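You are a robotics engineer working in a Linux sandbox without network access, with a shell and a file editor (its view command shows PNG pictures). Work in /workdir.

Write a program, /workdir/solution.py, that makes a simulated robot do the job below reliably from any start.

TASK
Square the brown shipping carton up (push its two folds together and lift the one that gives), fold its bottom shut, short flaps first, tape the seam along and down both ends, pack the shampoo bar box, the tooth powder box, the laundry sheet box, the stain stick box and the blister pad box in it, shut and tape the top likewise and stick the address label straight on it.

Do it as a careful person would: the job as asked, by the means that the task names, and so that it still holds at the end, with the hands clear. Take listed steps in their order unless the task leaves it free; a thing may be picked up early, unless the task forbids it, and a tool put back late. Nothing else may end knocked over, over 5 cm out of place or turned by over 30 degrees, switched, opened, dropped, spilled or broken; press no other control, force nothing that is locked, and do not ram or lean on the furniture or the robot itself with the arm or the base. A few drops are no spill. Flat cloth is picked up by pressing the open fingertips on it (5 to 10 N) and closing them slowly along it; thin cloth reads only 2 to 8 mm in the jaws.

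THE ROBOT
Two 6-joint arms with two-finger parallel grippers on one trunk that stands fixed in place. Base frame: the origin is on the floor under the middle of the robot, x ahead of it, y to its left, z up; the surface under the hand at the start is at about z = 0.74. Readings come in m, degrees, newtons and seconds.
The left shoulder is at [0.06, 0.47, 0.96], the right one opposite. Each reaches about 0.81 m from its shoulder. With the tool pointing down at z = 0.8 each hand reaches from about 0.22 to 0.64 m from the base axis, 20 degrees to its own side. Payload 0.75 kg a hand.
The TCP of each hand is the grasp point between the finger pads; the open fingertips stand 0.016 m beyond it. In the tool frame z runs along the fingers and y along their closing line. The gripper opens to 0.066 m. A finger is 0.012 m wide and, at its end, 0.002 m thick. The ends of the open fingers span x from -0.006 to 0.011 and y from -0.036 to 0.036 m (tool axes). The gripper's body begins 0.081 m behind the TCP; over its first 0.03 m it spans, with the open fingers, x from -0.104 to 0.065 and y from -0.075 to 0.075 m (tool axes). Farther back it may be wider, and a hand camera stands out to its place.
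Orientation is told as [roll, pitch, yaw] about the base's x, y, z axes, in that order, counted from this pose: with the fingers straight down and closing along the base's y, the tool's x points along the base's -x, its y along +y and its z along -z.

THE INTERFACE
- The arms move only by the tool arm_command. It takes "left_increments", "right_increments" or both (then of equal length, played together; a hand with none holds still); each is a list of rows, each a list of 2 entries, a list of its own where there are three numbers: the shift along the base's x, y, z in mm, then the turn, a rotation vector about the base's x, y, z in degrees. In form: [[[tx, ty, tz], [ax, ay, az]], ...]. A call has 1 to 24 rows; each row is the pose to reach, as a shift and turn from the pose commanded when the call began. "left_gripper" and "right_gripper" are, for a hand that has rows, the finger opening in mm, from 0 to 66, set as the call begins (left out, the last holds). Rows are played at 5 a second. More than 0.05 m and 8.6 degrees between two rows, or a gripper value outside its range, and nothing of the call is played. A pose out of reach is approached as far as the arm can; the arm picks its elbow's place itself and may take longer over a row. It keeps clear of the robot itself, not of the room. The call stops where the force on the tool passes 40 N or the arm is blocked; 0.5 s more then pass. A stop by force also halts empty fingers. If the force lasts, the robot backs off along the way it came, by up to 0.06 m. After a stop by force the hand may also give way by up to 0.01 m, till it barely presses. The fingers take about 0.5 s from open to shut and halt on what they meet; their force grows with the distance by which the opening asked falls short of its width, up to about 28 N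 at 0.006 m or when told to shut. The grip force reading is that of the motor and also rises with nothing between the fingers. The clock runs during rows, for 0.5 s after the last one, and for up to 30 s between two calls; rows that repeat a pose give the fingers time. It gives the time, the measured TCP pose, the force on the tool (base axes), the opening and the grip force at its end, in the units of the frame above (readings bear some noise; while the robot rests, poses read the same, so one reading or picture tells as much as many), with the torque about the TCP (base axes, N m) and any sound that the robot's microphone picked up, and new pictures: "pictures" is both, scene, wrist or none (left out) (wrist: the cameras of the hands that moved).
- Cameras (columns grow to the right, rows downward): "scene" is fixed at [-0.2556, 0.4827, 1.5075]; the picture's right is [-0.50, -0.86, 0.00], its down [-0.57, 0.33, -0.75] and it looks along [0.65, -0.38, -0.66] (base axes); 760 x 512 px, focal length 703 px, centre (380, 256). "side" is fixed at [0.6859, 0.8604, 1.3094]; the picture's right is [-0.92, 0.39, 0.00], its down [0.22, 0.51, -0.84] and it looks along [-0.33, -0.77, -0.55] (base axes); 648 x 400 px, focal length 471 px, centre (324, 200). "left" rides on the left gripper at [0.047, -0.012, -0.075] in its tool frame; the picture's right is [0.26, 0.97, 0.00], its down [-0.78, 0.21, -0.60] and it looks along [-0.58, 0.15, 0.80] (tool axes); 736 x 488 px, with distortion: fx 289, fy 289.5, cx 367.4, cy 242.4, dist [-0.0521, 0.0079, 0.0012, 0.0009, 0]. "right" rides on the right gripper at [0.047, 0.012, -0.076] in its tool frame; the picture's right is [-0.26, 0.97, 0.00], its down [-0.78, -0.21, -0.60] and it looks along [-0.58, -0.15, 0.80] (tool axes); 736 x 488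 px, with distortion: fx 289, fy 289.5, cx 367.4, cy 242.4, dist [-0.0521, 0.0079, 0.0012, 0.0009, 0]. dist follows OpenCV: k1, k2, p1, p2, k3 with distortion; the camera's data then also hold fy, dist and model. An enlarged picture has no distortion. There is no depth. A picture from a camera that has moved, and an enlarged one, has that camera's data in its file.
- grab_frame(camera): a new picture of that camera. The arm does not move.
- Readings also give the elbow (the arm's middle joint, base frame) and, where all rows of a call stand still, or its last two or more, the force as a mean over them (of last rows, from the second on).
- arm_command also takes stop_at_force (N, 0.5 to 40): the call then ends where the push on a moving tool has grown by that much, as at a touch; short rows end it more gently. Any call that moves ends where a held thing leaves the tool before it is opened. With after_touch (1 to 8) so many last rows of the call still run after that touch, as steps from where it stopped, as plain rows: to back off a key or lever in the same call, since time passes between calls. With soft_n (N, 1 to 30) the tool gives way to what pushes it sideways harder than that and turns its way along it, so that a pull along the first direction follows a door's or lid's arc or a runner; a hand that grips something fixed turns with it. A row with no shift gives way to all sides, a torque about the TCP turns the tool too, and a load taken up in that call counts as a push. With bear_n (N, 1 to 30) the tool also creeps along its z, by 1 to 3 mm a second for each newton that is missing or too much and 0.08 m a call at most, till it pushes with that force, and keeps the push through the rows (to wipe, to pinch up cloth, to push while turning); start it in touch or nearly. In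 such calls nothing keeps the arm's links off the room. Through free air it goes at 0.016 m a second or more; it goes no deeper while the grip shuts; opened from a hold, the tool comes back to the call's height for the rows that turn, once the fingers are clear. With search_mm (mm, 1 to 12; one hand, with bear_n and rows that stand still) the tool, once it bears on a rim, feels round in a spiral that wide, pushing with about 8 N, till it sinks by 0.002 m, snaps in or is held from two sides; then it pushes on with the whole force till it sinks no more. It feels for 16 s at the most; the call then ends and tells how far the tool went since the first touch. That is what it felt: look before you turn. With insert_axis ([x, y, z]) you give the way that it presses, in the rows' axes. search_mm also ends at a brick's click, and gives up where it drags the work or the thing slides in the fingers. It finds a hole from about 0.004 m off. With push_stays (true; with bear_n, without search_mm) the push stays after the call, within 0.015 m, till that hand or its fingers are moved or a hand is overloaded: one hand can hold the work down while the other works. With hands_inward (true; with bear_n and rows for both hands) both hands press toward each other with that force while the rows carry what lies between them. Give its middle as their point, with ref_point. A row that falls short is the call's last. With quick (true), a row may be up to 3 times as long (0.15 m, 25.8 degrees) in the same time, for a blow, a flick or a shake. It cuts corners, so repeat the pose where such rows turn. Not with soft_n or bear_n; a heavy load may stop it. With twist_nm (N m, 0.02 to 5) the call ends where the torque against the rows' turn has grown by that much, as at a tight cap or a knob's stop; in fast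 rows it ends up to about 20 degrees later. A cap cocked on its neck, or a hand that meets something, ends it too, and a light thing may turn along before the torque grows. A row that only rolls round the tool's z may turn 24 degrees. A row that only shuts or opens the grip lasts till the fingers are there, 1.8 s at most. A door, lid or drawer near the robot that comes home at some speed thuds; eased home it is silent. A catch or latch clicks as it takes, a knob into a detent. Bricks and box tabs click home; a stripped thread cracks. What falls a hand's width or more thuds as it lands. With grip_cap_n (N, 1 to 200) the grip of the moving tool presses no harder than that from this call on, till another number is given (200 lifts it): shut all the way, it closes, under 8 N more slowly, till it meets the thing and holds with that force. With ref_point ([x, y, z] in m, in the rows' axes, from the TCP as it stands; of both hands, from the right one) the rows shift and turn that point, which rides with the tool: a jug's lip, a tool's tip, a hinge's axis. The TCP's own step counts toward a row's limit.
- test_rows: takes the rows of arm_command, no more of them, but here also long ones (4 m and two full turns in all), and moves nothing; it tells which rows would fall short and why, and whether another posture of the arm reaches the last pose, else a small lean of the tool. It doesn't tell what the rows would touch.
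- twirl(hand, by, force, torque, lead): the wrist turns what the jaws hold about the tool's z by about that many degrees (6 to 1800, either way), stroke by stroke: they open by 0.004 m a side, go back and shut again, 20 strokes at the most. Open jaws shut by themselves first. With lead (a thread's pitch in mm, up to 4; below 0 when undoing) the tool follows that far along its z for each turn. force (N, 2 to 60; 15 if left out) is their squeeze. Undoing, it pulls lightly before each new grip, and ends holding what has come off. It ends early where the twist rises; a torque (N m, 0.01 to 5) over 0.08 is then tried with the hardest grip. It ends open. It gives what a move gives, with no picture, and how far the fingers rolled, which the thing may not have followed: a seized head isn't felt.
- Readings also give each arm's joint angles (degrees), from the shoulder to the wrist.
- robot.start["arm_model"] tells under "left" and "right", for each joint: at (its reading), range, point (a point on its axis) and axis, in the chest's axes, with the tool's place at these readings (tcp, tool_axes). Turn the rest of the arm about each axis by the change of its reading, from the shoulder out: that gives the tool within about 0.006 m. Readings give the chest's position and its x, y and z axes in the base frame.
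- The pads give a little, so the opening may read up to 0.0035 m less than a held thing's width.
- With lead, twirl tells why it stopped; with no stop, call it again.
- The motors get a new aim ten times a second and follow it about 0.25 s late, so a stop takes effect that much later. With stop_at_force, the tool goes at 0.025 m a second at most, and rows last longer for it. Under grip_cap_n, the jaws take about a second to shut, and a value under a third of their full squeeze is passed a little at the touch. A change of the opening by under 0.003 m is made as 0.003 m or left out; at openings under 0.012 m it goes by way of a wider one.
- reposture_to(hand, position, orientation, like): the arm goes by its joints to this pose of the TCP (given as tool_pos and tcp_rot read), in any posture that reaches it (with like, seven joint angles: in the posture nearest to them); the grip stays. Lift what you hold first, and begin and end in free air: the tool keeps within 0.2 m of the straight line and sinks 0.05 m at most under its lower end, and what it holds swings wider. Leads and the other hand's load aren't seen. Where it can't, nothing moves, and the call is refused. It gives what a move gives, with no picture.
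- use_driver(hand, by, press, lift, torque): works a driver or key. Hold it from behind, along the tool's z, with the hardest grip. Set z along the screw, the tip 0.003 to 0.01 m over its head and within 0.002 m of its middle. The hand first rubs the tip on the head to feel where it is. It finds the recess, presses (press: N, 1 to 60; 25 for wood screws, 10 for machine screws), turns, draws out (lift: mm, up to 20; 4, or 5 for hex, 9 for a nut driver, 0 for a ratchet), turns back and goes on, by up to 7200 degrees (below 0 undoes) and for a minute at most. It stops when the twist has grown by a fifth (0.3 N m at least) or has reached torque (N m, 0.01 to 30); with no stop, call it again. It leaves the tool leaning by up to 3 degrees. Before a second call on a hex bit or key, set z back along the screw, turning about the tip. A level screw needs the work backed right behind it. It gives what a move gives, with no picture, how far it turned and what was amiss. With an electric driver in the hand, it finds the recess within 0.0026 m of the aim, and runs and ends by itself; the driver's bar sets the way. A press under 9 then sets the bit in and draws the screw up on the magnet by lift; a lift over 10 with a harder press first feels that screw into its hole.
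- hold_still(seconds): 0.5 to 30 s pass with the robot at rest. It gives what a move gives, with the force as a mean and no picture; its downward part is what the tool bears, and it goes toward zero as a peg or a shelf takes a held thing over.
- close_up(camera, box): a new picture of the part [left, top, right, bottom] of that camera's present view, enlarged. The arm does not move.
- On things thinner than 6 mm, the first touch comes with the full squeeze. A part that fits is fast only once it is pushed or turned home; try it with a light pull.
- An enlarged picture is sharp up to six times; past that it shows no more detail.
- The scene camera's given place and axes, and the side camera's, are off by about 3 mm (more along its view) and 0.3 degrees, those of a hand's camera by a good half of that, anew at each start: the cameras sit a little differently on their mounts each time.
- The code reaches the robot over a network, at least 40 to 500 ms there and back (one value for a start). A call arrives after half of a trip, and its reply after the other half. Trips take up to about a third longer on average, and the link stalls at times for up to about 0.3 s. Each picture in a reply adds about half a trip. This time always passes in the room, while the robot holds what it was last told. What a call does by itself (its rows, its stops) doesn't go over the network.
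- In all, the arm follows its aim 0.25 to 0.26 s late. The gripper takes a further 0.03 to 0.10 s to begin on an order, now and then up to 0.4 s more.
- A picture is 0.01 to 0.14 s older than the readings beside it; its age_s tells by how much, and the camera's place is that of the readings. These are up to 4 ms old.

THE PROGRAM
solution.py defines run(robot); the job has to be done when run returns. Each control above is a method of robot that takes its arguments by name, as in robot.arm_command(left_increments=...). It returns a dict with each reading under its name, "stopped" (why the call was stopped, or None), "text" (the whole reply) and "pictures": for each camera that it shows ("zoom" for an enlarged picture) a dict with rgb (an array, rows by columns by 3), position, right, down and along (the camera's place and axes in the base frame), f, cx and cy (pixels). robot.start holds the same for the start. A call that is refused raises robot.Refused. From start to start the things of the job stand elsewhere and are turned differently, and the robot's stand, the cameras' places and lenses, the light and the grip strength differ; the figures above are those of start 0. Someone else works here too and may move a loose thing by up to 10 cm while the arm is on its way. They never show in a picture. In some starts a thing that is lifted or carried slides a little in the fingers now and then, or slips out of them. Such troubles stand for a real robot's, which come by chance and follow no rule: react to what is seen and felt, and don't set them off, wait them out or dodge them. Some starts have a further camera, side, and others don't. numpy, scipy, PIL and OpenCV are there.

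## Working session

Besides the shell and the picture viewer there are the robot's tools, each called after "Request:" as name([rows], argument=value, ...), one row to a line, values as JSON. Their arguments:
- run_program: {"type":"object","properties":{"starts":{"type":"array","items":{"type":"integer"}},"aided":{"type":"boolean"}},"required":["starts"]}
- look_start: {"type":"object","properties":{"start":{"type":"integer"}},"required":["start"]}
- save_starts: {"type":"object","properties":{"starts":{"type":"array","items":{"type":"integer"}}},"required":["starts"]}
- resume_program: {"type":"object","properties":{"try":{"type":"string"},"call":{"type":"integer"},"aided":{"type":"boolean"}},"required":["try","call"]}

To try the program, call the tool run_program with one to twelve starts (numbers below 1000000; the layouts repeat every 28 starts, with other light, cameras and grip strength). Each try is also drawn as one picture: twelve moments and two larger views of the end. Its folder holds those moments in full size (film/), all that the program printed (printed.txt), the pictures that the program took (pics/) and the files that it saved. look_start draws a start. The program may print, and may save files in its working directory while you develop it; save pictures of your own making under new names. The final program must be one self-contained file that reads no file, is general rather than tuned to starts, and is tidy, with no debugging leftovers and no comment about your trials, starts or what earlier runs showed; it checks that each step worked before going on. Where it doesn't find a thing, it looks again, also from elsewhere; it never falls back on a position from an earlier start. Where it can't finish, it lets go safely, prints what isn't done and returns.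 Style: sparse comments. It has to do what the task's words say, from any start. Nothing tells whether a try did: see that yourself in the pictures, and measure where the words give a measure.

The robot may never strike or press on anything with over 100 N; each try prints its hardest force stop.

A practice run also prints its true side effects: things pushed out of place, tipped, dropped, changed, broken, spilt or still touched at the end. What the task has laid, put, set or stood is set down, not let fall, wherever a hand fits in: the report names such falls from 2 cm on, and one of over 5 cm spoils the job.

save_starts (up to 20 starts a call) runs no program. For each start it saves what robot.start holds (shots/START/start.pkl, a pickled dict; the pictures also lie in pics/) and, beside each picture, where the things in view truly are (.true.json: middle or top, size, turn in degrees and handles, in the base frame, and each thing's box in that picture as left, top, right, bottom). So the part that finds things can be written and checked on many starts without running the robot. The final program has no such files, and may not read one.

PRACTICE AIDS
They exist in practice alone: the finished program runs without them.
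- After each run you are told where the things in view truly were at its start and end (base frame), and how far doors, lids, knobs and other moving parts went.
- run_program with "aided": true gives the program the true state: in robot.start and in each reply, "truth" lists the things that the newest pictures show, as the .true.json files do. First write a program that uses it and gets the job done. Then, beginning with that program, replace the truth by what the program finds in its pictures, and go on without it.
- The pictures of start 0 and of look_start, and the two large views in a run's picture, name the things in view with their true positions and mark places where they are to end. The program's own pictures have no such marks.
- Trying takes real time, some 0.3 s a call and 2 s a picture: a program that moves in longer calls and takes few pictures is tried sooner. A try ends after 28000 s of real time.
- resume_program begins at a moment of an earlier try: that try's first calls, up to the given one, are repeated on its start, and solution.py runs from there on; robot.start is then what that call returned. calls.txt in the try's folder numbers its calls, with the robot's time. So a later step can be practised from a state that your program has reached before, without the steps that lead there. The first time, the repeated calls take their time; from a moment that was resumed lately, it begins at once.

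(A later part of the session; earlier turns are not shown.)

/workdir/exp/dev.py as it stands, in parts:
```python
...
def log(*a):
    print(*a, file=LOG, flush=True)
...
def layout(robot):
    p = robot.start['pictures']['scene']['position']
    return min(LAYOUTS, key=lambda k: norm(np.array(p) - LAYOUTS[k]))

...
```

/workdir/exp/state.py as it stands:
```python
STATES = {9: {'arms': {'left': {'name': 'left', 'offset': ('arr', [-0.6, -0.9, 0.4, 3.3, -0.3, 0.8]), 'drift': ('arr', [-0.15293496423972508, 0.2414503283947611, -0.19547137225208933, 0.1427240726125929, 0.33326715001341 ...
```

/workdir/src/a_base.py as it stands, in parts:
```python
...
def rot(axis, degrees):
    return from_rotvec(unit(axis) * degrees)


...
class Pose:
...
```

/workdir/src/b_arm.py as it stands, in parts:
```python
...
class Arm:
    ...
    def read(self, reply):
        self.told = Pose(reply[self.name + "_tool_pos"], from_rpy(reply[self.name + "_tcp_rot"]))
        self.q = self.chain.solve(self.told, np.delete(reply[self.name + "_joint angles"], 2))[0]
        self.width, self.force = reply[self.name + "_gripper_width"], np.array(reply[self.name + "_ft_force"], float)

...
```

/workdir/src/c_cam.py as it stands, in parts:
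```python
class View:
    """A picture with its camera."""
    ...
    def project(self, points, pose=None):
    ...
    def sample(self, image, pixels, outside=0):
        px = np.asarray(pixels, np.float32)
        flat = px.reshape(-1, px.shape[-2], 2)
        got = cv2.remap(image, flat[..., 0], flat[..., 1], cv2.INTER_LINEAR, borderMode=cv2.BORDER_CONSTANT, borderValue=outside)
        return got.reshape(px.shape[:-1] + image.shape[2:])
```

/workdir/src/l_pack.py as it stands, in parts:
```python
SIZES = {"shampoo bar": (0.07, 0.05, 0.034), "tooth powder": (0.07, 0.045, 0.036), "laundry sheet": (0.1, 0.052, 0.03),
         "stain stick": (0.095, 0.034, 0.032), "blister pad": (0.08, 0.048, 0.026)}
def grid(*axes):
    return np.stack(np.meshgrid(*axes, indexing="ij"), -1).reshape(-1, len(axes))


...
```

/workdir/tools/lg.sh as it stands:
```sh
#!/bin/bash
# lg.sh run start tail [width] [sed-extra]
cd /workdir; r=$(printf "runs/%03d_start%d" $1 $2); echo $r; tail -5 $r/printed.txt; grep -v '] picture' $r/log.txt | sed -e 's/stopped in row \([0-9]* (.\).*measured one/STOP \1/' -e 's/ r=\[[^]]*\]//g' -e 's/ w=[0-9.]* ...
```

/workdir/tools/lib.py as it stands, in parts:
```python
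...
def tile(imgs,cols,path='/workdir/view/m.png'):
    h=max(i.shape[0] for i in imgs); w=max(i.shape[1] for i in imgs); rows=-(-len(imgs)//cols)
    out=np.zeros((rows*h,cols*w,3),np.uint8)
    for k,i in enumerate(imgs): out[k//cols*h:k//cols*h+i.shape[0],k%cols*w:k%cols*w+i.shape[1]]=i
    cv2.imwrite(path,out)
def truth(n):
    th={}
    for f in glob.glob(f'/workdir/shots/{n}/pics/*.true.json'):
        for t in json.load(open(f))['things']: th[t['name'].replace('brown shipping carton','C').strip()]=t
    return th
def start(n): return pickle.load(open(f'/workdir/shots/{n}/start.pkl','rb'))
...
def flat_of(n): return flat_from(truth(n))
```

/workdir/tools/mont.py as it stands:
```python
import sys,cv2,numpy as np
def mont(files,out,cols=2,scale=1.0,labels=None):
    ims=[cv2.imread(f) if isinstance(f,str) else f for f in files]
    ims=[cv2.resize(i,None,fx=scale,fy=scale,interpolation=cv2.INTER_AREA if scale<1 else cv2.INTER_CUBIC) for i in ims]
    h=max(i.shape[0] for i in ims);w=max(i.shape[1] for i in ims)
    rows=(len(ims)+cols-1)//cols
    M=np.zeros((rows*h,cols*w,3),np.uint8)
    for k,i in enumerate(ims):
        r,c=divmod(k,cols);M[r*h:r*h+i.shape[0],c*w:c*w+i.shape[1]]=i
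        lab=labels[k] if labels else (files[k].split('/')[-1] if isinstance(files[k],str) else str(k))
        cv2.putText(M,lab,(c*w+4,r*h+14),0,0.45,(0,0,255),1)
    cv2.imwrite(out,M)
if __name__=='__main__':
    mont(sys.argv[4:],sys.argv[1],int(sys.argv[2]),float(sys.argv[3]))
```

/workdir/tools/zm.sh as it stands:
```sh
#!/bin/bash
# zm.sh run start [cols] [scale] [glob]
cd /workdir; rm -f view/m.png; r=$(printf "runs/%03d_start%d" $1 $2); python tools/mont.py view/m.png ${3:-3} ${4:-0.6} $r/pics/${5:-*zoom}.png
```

```bash
cd /workdir; tools/lg.sh 59 9 40 200 's/ # .*C=[^|]*//'; tools/zm.sh 59 9 3 0.75
```

```text
runs/059_start9
carton [411.0, 33.5, 791.5] yaw -85.7 z [0.01 0. 1. ] th 89.9 parts 9 res 2.9 bbf=90.0 btf=90.3 fbf=90.0 ftf=90.3 lbf=89.7 ltf=90.0 lw=89.9 rbf=89.7 rtf=90.0 C=[325, 27, 792]/94/90
[465] t=711.6 | l [363 139 924] d=[2.6 2.0 -5.9] F=[1 0 3] | r [377 -8 929] d=[3.5 -0.6 2.6] F=[0 0 3]
[466] t=712.6 | r [374 -8 927] d=[0.2 0.2 0.1] F=[-1 1 3]
over [-12.5, -39.9, 50.7] yaw 89.72433521870445 {'tilt': 35, 'foot_top_z': [0.867, 0.926]}
[468] t=714.9 | r [373 -13 892] d=[-1.3 0.2 -0.4] F=[0 0 3]
touch [-10.6, -40.9, 21.7] yaw 89.72433521870445 {'tilt': 26, 'foot_top_z': [0.844, 0.891]}
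[471] t=717.4 | r [374 -25 861] d=[-0.6 0.7 0.0] F=[1 0 5]
laid [-2.5, -40.4, 6.7] yaw 90.72433521870445 {'tilt': 0, 'foot_top_z': [0.844, 0.861]}
[474] t=720.2 | l [366 82 860] d=[2.0 -0.1 -0.0] F=[-3 3 10]
[475] t=721.5 | l [367 81 861] d=[3.0 -1.1 1.6] F=[-1 0 13]
pressed [-2.5, -40.4, 5.7] yaw 90.72433521870445 {'tilt': 0, 'foot_top_z': [0.844, 0.861]}
[477] t=723.8 | l [386 49 861] d=[18.7 11.6 1.5] F=[-3 12 13]
slid [5.2, -30.9, 5.7] yaw 89.72433521870445 {'tilt': 0, 'foot_top_z': [0.844, 0.861]}
[480] t=725.5 | r [376 -26 865] d=[1.8 -1.1 -1.2] F=[7 4 -6]
open [6.1, -32.0, 6.7] yaw 89.72433521870445 {'tilt': 0, 'foot_top_z': [0.844, 0.862]}
[483] t=728.0 | r [378 -49 866] d=[1.1 1.0 -0.6] F=[6 5 -6]
back [7.1, -32.0, 2.7] yaw 89.72433521870445 {'tilt': 0, 'foot_top_z': [0.844, 0.853]}
[486] t=730.5 | r [381 -95 882] d=[1.2 -0.0 -1.3] F=[6 5 -5]
away [8.1, -32.1, -0.3] yaw 89.72433521870445 {'tilt': 0, 'foot_top_z': [0.844, 0.847]}
[489] t=732.6 | r [387 -175 951] d=[0.8 0.1 -1.8] F=[7 3 -4]
[490] t=734.7 | l [382 -7 862] d=[10.8 5.9 1.9] F=[-5 9 10]
slid [56.9, -36.7, -0.3] yaw 91.72433521870445 {'tilt': 0, 'foot_top_z': [0.844, 0.847]}
[493] t=736.4 | l [373 -12 877] d=[1.8 1.2 -3.1] F=[0 -2 -5]
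[494] t=738.1 | l [366 88 859] d=[2.7 0.8 -0.3] F=[-1 2 7]
[495] t=739.4 | l [368 87 861] d=[4.0 -0.1 1.0] F=[-1 0 11]
[496] t=742.9 | l [380 -9 861] d=[8.8 3.9 1.2] F=[-6 9 8]
[497] t=744.1 | l [371 -15 860] d=[0.4 -1.8 -0.2] F=[1 0 -3]
[498] t=746.4 | l [362 137 975] d=[1.2 0.5 -5.0] F=[6 -5 -1]
end [151.9, -27.8, -0.3] yaw 93.72433521870445 {'tilt': 0, 'foot_top_z': [0.844, 0.847]}
```

View /workdir/view/m.png

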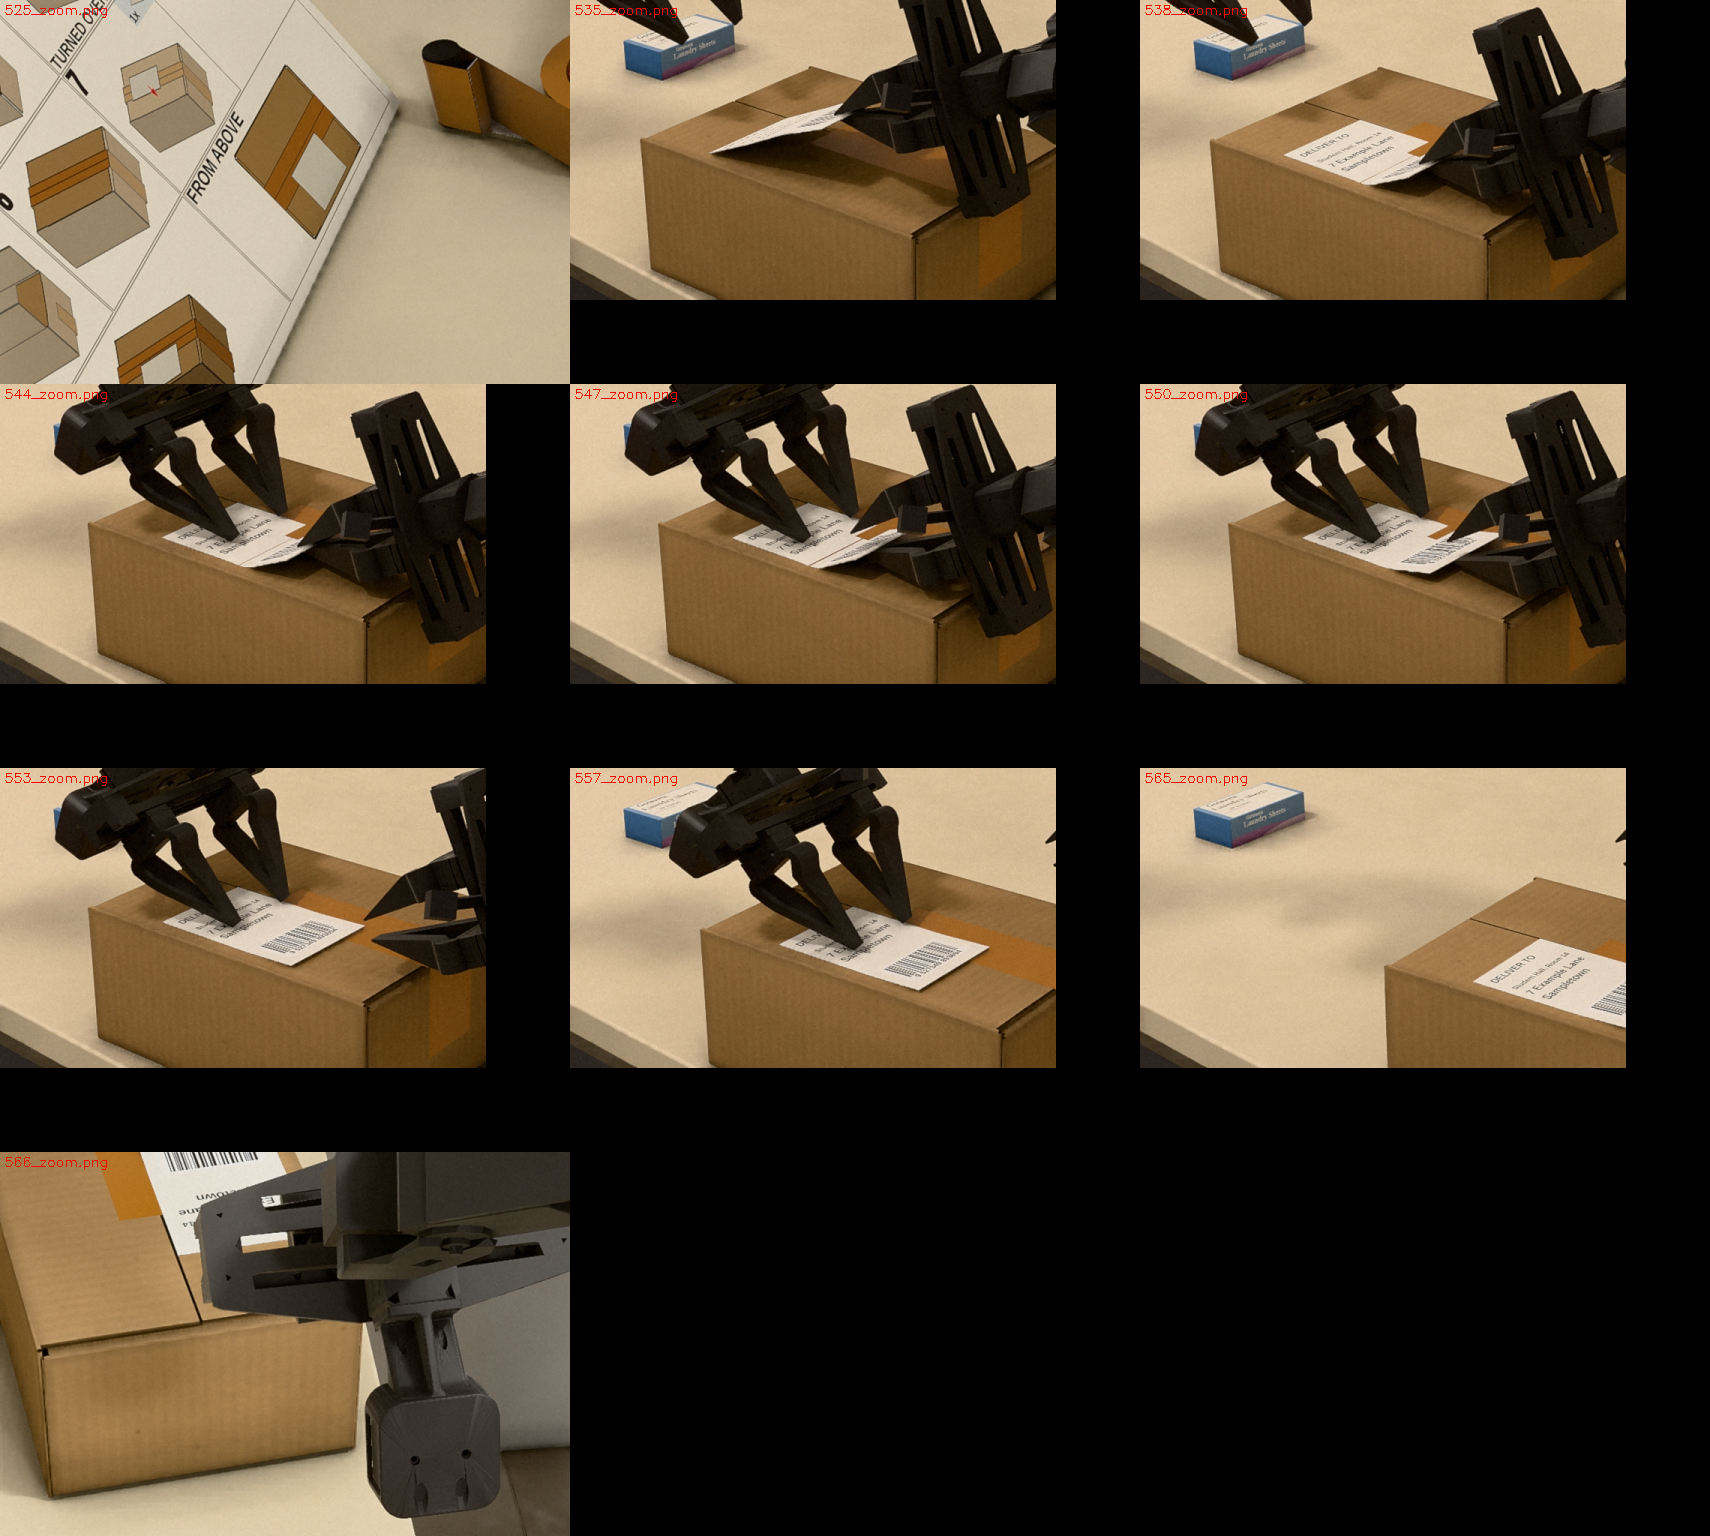

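```bash
cd /workdir; ls shots | wc -l; python tools/mont.py view/m.png 6 0.42 $(for n in $(seq 0 27); do ls shots/$n/pics/*scene.png; done); cat tools/maps.py | head -40
```

```text
28
exec(open('/workdir/tools/lib.py').read())
ims=[]
for n in range(int(sys.argv[1]),int(sys.argv[2])):
    s=start(n); S=0.004
    xs=np.arange(0.9,0.1,-S); ys=np.arange(0.75,-0.75,-S); Yg,Xg=np.meshgrid(ys,xs); P=np.dstack([Xg,Yg,0*Xg+0.75])
    a,b=[View(s['pictures'][k]) for k in('scene','side')]
    A,B=[v.sample(np.ascontiguousarray(v.rgb),v.project(P)) for v in(a,b)]
    im=np.where((A.max(2)<60)[...,None],B,A)[...,::-1].copy()
    px=lambda p:(int((0.75-p[1])/S),int((0.9-p[0])/S))
    cv2.circle(im,px((0.39,0)),int(0.155/S),(0,255,0),1)
    for k,t in truth(n).items():
        if k.endswith('box') and 'goal' not in k or 'label' in k or 'gun' in k: cv2.circle(im,px(t['centre']),2,(255,0,255),-1)
    cv2.putText(im,str(n),(3,14),0,0.5,(0,0,255),1); ims.append(im)
tile(ims,4)
```

View /workdir/view/m.png

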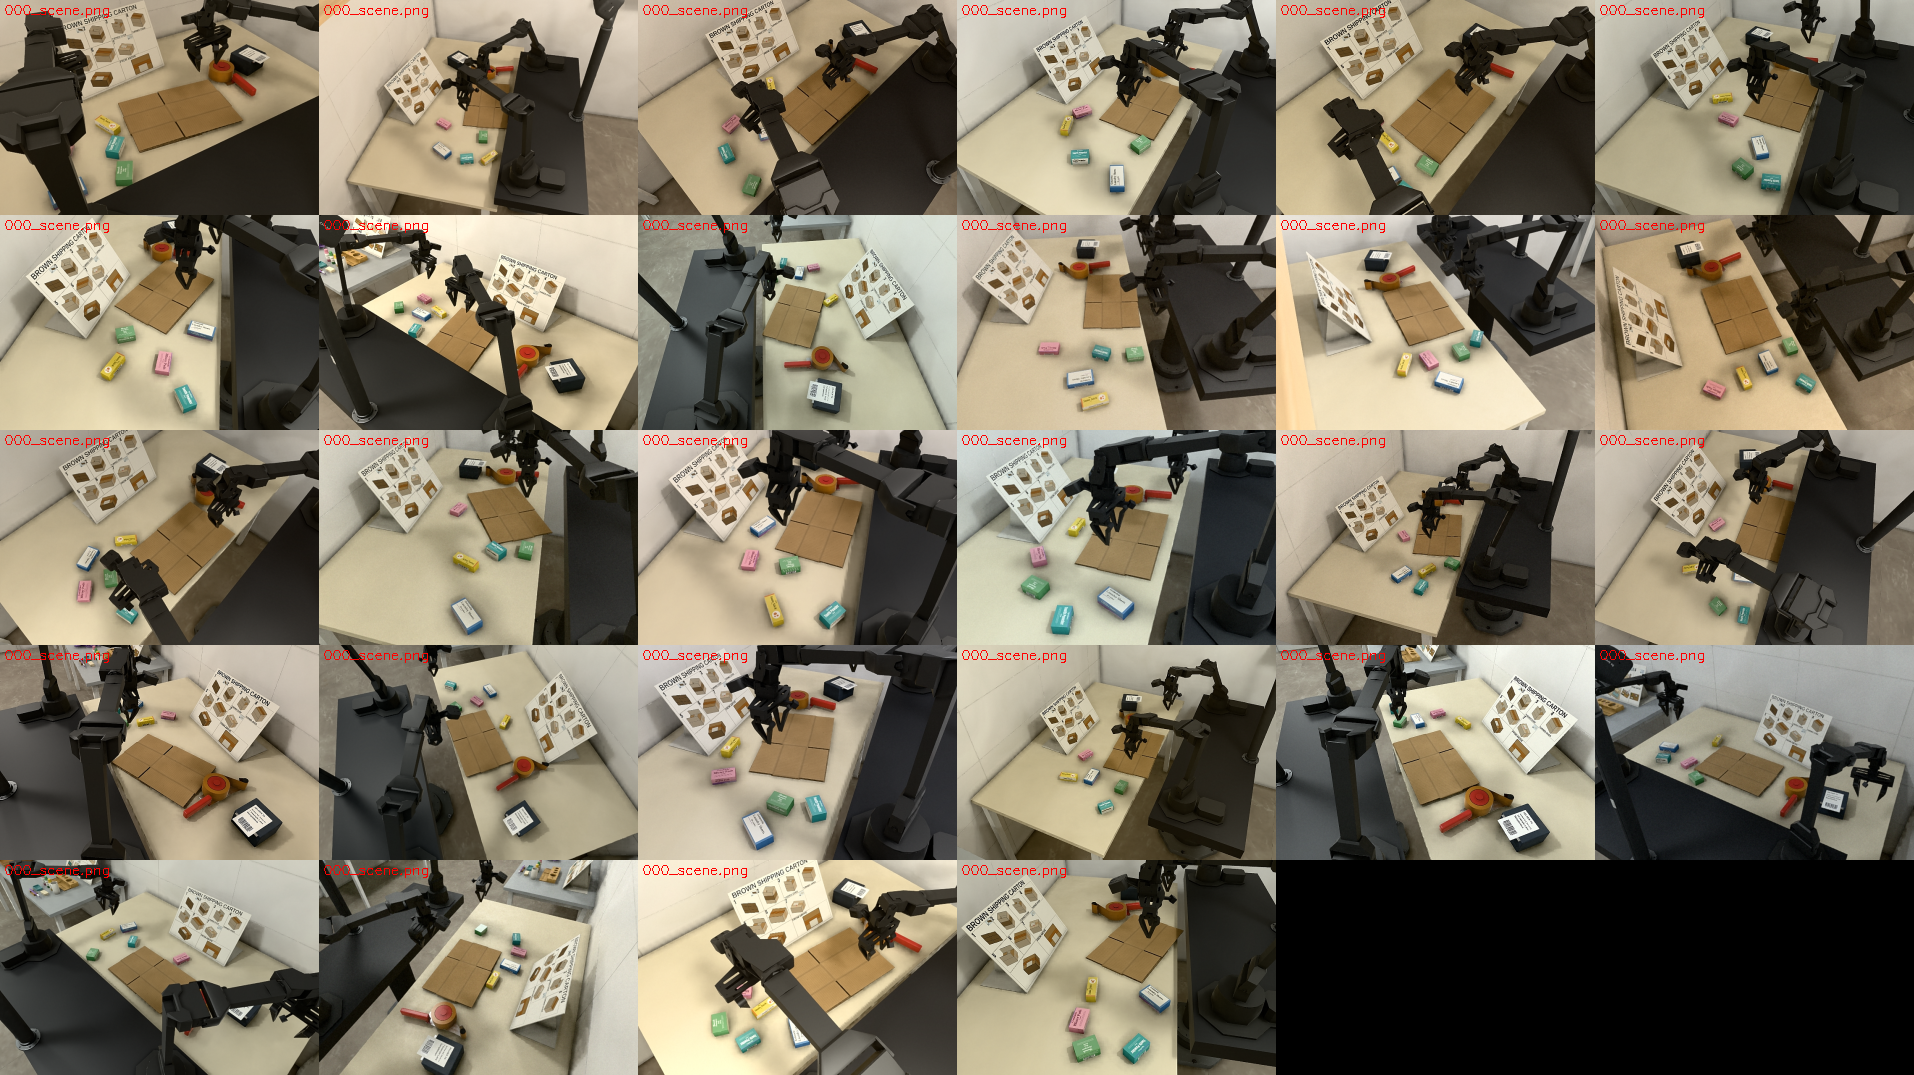

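Request:
save_starts(starts=[28,57,86,115,144,173,202,231,260,289,318,347,376,405,434,463,492,521,550,579])

```text
shots/28: start.pkl, pics/000_scene.true.json, pics/000_right.true.json, pics/000_left.true.json, pics/000_side.true.json
shots/57: start.pkl, pics/000_scene.true.json, pics/000_right.true.json, pics/000_left.true.json, pics/000_side.true.json
shots/86: start.pkl, pics/000_scene.true.json, pics/000_right.true.json, pics/000_left.true.json, pics/000_side.true.json
shots/115: start.pkl, pics/000_scene.true.json, pics/000_right.true.json, pics/000_left.true.json, pics/000_side.true.json
shots/144: start.pkl, pics/000_scene.true.json, pics/000_right.true.json, pics/000_left.true.json, pics/000_side.true.json
shots/173: start.pkl, pics/000_scene.true.json, pics/000_right.true.json, pics/000_left.true.json, pics/000_side.true.json
shots/202: start.pkl, pics/000_scene.true.json, pics/000_right.true.json, pics/000_left.true.json, pics/000_side.true.json
shots/231: start.pkl, pics/000_scene.true.json, pics/000_right.true.json, pics/000_left.true.json, pics/000_side.true.json
shots/260: start.pkl, pics/000_scene.true.json, pics/000_right.true.json, pics/000_left.true.json, pics/000_side.true.json
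shots/289: start.pkl, pics/000_scene.true.json, pics/000_right.true.json, pics/000_left.true.json, pics/000_side.true.json
shots/318: start.pkl, pics/000_scene.true.json, pics/000_right.true.json, pics/000_left.true.json, pics/000_side.true.json
shots/347: start.pkl, pics/000_scene.true.json, pics/000_right.true.json, pics/000_left.true.json, pics/000_side.true.json
shots/376: start.pkl, pics/000_scene.true.json, pics/000_right.true.json, pics/000_left.true.json, pics/000_side.true.json
shots/405: start.pkl, pics/000_scene.true.json, pics/000_right.true.json, pics/000_left.true.json, pics/000_side.true.json
shots/434: start.pkl, pics/000_scene.true.json, pics/000_right.true.json, pics/000_left.true.json, pics/000_side.true.json
shots/463: start.pkl, pics/000_scene.true.json, pics/000_right.true.json, pics/000_left.true.json, pics/000_side.true.json
shots/492: start.pkl, pics/000_scene.true.json, pics/000_right.true.json, pics/000_left.true.json, pics/000_side.true.json
shots/521: start.pkl, pics/000_scene.true.json, pics/000_right.true.json, pics/000_left.true.json, pics/000_side.true.json
shots/550: start.pkl, pics/000_scene.true.json, pics/000_right.true.json, pics/000_left.true.json, pics/000_side.true.json
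shots/579: start.pkl, pics/000_scene.true.json, pics/000_right.true.json, pics/000_left.true.json, pics/000_side.true.json
```

```bash
cd /workdir; cat > tools/colstat.py <<'E'
exec(open('/workdir/tools/lib.py').read())
ids=sorted(int(x) for x in os.listdir('/workdir/shots'))
for n in ids[28:34]:
    a,b=truth(n),truth(n%28)
    print(n,n%28,[np.round(1000*(np.array(a[k]['centre'])-b[k]['centre'])).astype(int).tolist() for k in a if k in b and (k.endswith('box') or k=='C')][:3],np.round(np.array(start(n)['pictures']['scene']['position'])-start(n%28)['pictures']['scene']['position'],3),np.round(np.array(start(n)['pictures']['side']['position'])-start(n%28)['pictures']['side']['position'],3))
print([ (n,k) for n in ids for k in ['red tape gun','label feeder'] if k in truth(n)][:10])
rows=[]
for n in ids:
    s=start(n); F=flat_of(n)
    for cam in('scene','side','left','right'):
        v=View(s['pictures'][cam])
        P=grid(np.arange(0.33,0.66,0.01),np.arange(-0.3,0.6,0.01),[0.74]); c=v.sample(v.rgb,v.project(P)[None])[0].astype(float)
        c=c[c.sum(1)>0]
        if len(c)<100: continue
        t=c[c.mean(1)>0.8*np.percentile(c.mean(1),90)]; t=np.median(t,0)
        Q=F@grid(np.arange(-0.1,0.27,0.02),np.arange(-0.11,0.11,0.02),[0.01]); c=v.sample(v.rgb,v.project(Q)[None])[0].astype(float); c=c[c[:,0]>0.4*t[0]]
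        if len(c)<40: continue
        b=np.median(c,0); rows.append(np.r_[n,['scene','side','left','right'].index(cam),t,b])
R=np.array(rows); np.save('/tmp/R.npy',R)
t,b=R[:,2:5],R[:,5:8]
for name,x in (('table',t),('table chroma',np.log(t/t[:,1:2])),('carton',b),('rel',np.log(b/t)),('relchroma',np.log(b/t)-np.log(b/t)[:,1:2])):
    print(name,*[np.percentile(x,p,axis=0) for p in(0,10,50,90,100)])
for n in ids[:3]+[10,26]: print(R[R[:,0]==n].astype(int).tolist())
E
python tools/colstat.py
```

```text
28 0 [[0, 0, 0], [0, 0, 0], [0, 0, 0]] [ 0.42 -1.17  0.07] [-0.73  0.36 -0.04]
57 1 [[0, 0, 0], [0, 0, 0], [0, 0, 0]] [ 0.12 -0.51 -0.54] [-0.06  0.75  0.14]
86 2 [[0, 0, 0], [0, 0, 0], [0, 0, 0]] [-0.23 -1.2   0.35] [-0.13 -0.07  0.08]
115 3 [[0, 0, 0], [0, 0, 0], [0, 0, 0]] [ 0.23 -1.72 -0.08] [ 0.31 -0.64 -0.26]
144 4 [[0, 0, 0], [0, 0, 0], [0, 0, 0]] [ 0.12 -1.07 -0.03] [ 0.09 -0.32 -0.11]
173 5 [[0, 0, 0], [0, 0, 0], [0, 0, 0]] [-0.16 -0.35  0.28] [-0.41 -0.27 -0.18]
[(10, 'red tape gun'), (11, 'red tape gun'), (13, 'red tape gun'), (23, 'red tape gun'), (23, 'label feeder'), (24, 'red tape gun'), (24, 'label feeder'), (27, 'red tape gun'), (86, 'red tape gun'), (86, 'label feeder')]
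table [146. 134. 110.] [181.  169.4 136.4] [204. 188. 157.] [234.6 217.  180.6] [255.  242.5 202. ]
table chroma [-0.09  0.   -0.39] [ 0.03  0.   -0.23] [ 0.07  0.   -0.19] [ 0.12  0.   -0.14] [ 0.16  0.   -0.11]
carton [104.  79.  46.] [127.7  99.   55.4] [147.  115.5  70.5] [172.6 134.6  85.6] [254. 226. 150.]
rel [-0.59 -0.76 -1.08] [-0.37 -0.55 -0.93] [-0.32 -0.49 -0.81] [-0.27 -0.43 -0.7 ] [-0.   -0.07 -0.09]
relchroma [ 0.07  0.   -0.45] [ 0.16  0.   -0.38] [ 0.17  0.   -0.31] [ 0.18  0.   -0.26] [ 0.2   0.   -0.02]
[[0, 0, 189, 169, 132, 139, 104, 57], [0, 1, 204, 182, 142, 155, 117, 65], [0, 2, 204, 176, 133, 149, 109, 57], [0, 3, 199, 177, 138, 164, 125, 73]]
[[1, 0, 204, 182, 144, 142, 107, 62], [1, 1, 237, 218, 175, 163, 126, 74], [1, 2, 235, 210, 167, 180, 136, 82], [1, 3, 243, 220, 178, 174, 133, 79]]
[[2, 0, 184, 163, 129, 131, 97, 52], [2, 1, 228, 200, 159, 161, 117, 65], [2, 2, 205, 185, 151, 153, 115, 66], [2, 3, 194, 177, 141, 141, 109, 62]]
[[10, 0, 224, 208, 177, 168, 133, 88], [10, 1, 210, 205, 180, 152, 127, 86], [10, 2, 219, 202, 168, 161, 126, 80], [10, 3, 229, 217, 185, 180, 146, 98]]
[[26, 0, 234, 217, 175, 183, 143, 87], [26, 1, 198, 178, 146, 153, 116, 72], [26, 2, 216, 193, 156, 171, 131, 81], [26, 3, 217, 196, 163, 170, 131, 82]]
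```

```bash
cd /workdir; cat > tools/colstat2.py <<'E'
exec(open('/workdir/tools/lib.py').read())
ids=sorted(int(x) for x in os.listdir('/workdir/shots'))
def white(v):
    P=grid(np.arange(0.3,0.66,0.01),np.arange(-0.5,0.6,0.01),[0.74]); c=v.sample(v.rgb,v.project(P)[None])[0].astype(float)+4
    f=np.log(c); c=c[(c[:,1]>90)&(np.abs(f[:,2]-f[:,1]+0.19)<0.1)&(np.abs(f[:,0]-f[:,1]-0.07)<0.09)]
    return np.median(c,0) if len(c)>50 else None
S={}; crops={k:[] for k in SIZES}
for n in ids:
    s=start(n); T=truth(n); F=flat_of(n)
    for cam in('scene','side','left','right'):
        v=View(s['pictures'][cam]); w=white(v)
        if w is None: continue
        f=np.log((cv2.GaussianBlur(v.rgb.astype(np.float32),(0,0),0.6)+4)/w); abl=np.dstack([f[...,0]-f[...,1],f[...,2]-f[...,1],f[...,1]]).astype(np.float32)
        def add(k,P):
            px=v.project(P); ok=((px>2)&(px<v.size-3)).all(1)
            if ok.sum()>3: S.setdefault(k,[]).append(v.sample(abl,px[ok][None])[0])
        for k in SIZES:
            t=T.get(k+' box')
            if t:
                B=Pose(t['centre'],rot(Z,t['yaw'])); add(k,B@(grid(*[np.linspace(-.35,.35,6)]*3)*SIZES[k]))
                u,r=v.project(B.p).astype(int)
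                if cam=='left' and 40<u<690 and 40<r<440 and v.rgb[r,u].max()>90 and len(crops[k])<5: crops[k].append(cv2.resize(v.rgb[r-40:r+40,u-45:u+45,::-1],None,fx=2,fy=2))
        add('carton',F@grid(np.arange(-0.1,0.27,0.03),np.arange(-0.11,0.11,0.03),[0.01]))
        add('table',grid(np.arange(0.33,0.6,0.03),np.arange(-0.5,0.6,0.04),[0.74]))
        t=T.get('red tape gun')
        if t:
            G=Pose(t['centre'],rot(Z,t['yaw'])); add('handle',G@grid(np.linspace(-.14,-.04,9),np.linspace(-.024,-.014,3),[-0.003])); add('roll',G@grid(np.linspace(.01,.085,9),np.linspace(-.03,.04,9),[0]))
        t=T.get('address label')
        if t:
            G=Pose(t['centre'],rot(Z,t['yaw'])); add('label',G@grid(np.linspace(-.03,.03,7),np.linspace(-.05,.05,9),[0])); add('feeder',G@grid((-.05,.05),np.linspace(-.02,.07,9),[0]))
cols={'shampoo bar':(0,200,0),'tooth powder':(200,200,0),'laundry sheet':(255,0,0),'stain stick':(0,220,220),'blister pad':(255,0,255),'carton':(0,80,160),'table':(128,128,128),'handle':(0,0,255),'roll':(0,140,255),'label':(0,0,0),'feeder':(80,0,80)}
im=np.full((900,900,3),255,np.uint8); P=lambda a,b:(int(450+300*a),int(300-300*b))
for k,v in S.items():
    x=np.vstack(v); x=x[x[:,2]>-1.15] if k not in('feeder','handle') else x
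    _,lab,c=cv2.kmeans(x*np.float32([1,1,0.3]),3,None,(3,30,1e-3),3,cv2.KMEANS_PP_CENTERS)
    print(k,*['%d%% %s±%s'%(100*np.mean(lab==j),np.median(x[lab[:,0]==j],0),x[lab[:,0]==j].std(0)) for j in np.argsort(-np.bincount(lab[:,0]))])
    for a,b,l in x[np.random.permutation(len(x))[:2500]]: cv2.circle(im,P(a,b),0,cols[k],-1)
for g in np.arange(-1.5,1.6,0.5): cv2.line(im,P(g,-2),P(g,1),(220,220,220)); cv2.line(im,P(-1.5,g),P(1.5,g),(220,220,220))
tile([c for k in crops for c in (crops[k]*5)[:4]],4,'/tmp/c.png'); c=cv2.imread('/tmp/c.png'); out=np.zeros((900,900+c.shape[1],3),np.uint8); out[:,:900]=im; out[:c.shape[0],900:]=c; cv2.imwrite('view/m.png',out)
E
python tools/colstat2.py
```

```text
shampoo bar 60% [-0.36 -0.17 -0.18]±[0.05 0.07 0.16] 25% [-0.22 -0.05 -0.07]±[0.09 0.06 0.25] 13% [-0.64 -0.52 -0.66]±[0.13 0.14 0.16]
tooth powder 54% [-0.62  0.13 -0.19]±[0.14 0.04 0.16] 34% [-0.17  0.11 -0.06]±[0.13 0.07 0.32] 11% [-1.4   0.11 -0.57]±[0.21 0.03 0.16]
laundry sheet 75% [-0.04  0.1   0.13]±[0.03 0.04 0.23] 16% [-0.29  0.33 -0.48]±[0.11 0.07 0.23] 7% [-0.78  0.52 -0.88]±[0.16 0.04 0.15]
stain stick 44% [ 0.05 -0.62 -0.03]±[0.04 0.16 0.19] 38% [ 0.01 -0.05 -0.05]±[0.05 0.12 0.26] 17% [ 0.09 -1.49 -0.3 ]±[0.02 0.27 0.14]
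blister pad 66% [ 0.27  0.22 -0.22]±[0.03 0.03 0.13] 27% [ 0.39  0.24 -0.65]±[0.06 0.05 0.18] 6% [ 0.03  0.01 -0.23]±[0.1  0.06 0.31]
carton 53% [ 0.16 -0.26 -0.39]±[0.03 0.04 0.09] 40% [ 0.17 -0.33 -0.47]±[0.01 0.03 0.08] 5% [ 0.21 -0.49 -0.71]±[0.02 0.1  0.15]
table 56% [-0.    0.   -0.02]±[0.15 0.07 0.23] 40% [ 0.17 -0.29 -0.43]±[0.1  0.1  0.17] 2% [ 0.38 -1.59 -0.88]±[0.08 0.36 0.2 ]
label 66% [-0.05  0.13  0.16]±[0.01 0.02 0.08] 26% [-0.05  0.13 -0.14]±[0.02 0.04 0.13] 6% [-0.05  0.11 -0.82]±[0.04 0.07 0.2 ]
feeder 48% [-0.13  0.17 -1.28]±[0.07 0.08 0.29] 27% [-0.05  0.12 -0.08]±[0.02 0.05 0.3 ] 24% [ 0.04 -0.21 -1.91]±[0.07 0.16 0.37]
handle 36% [ 1.22 -0.75 -1.64]±[0.14 0.16 0.15] 33% [ 1.12 -0.34 -1.42]±[0.18 0.13 0.18] 30% [ 0.02 -0.05 -1.72]±[0.15 0.19 0.63]
roll 39% [ 0.4  -1.87 -0.97]±[0.02 0.21 0.1 ] 38% [ 0.37 -1.19 -0.81]±[0.05 0.18 0.17] 22% [ 0.35 -0.68 -0.73]±[0.18 0.26 0.21]
```

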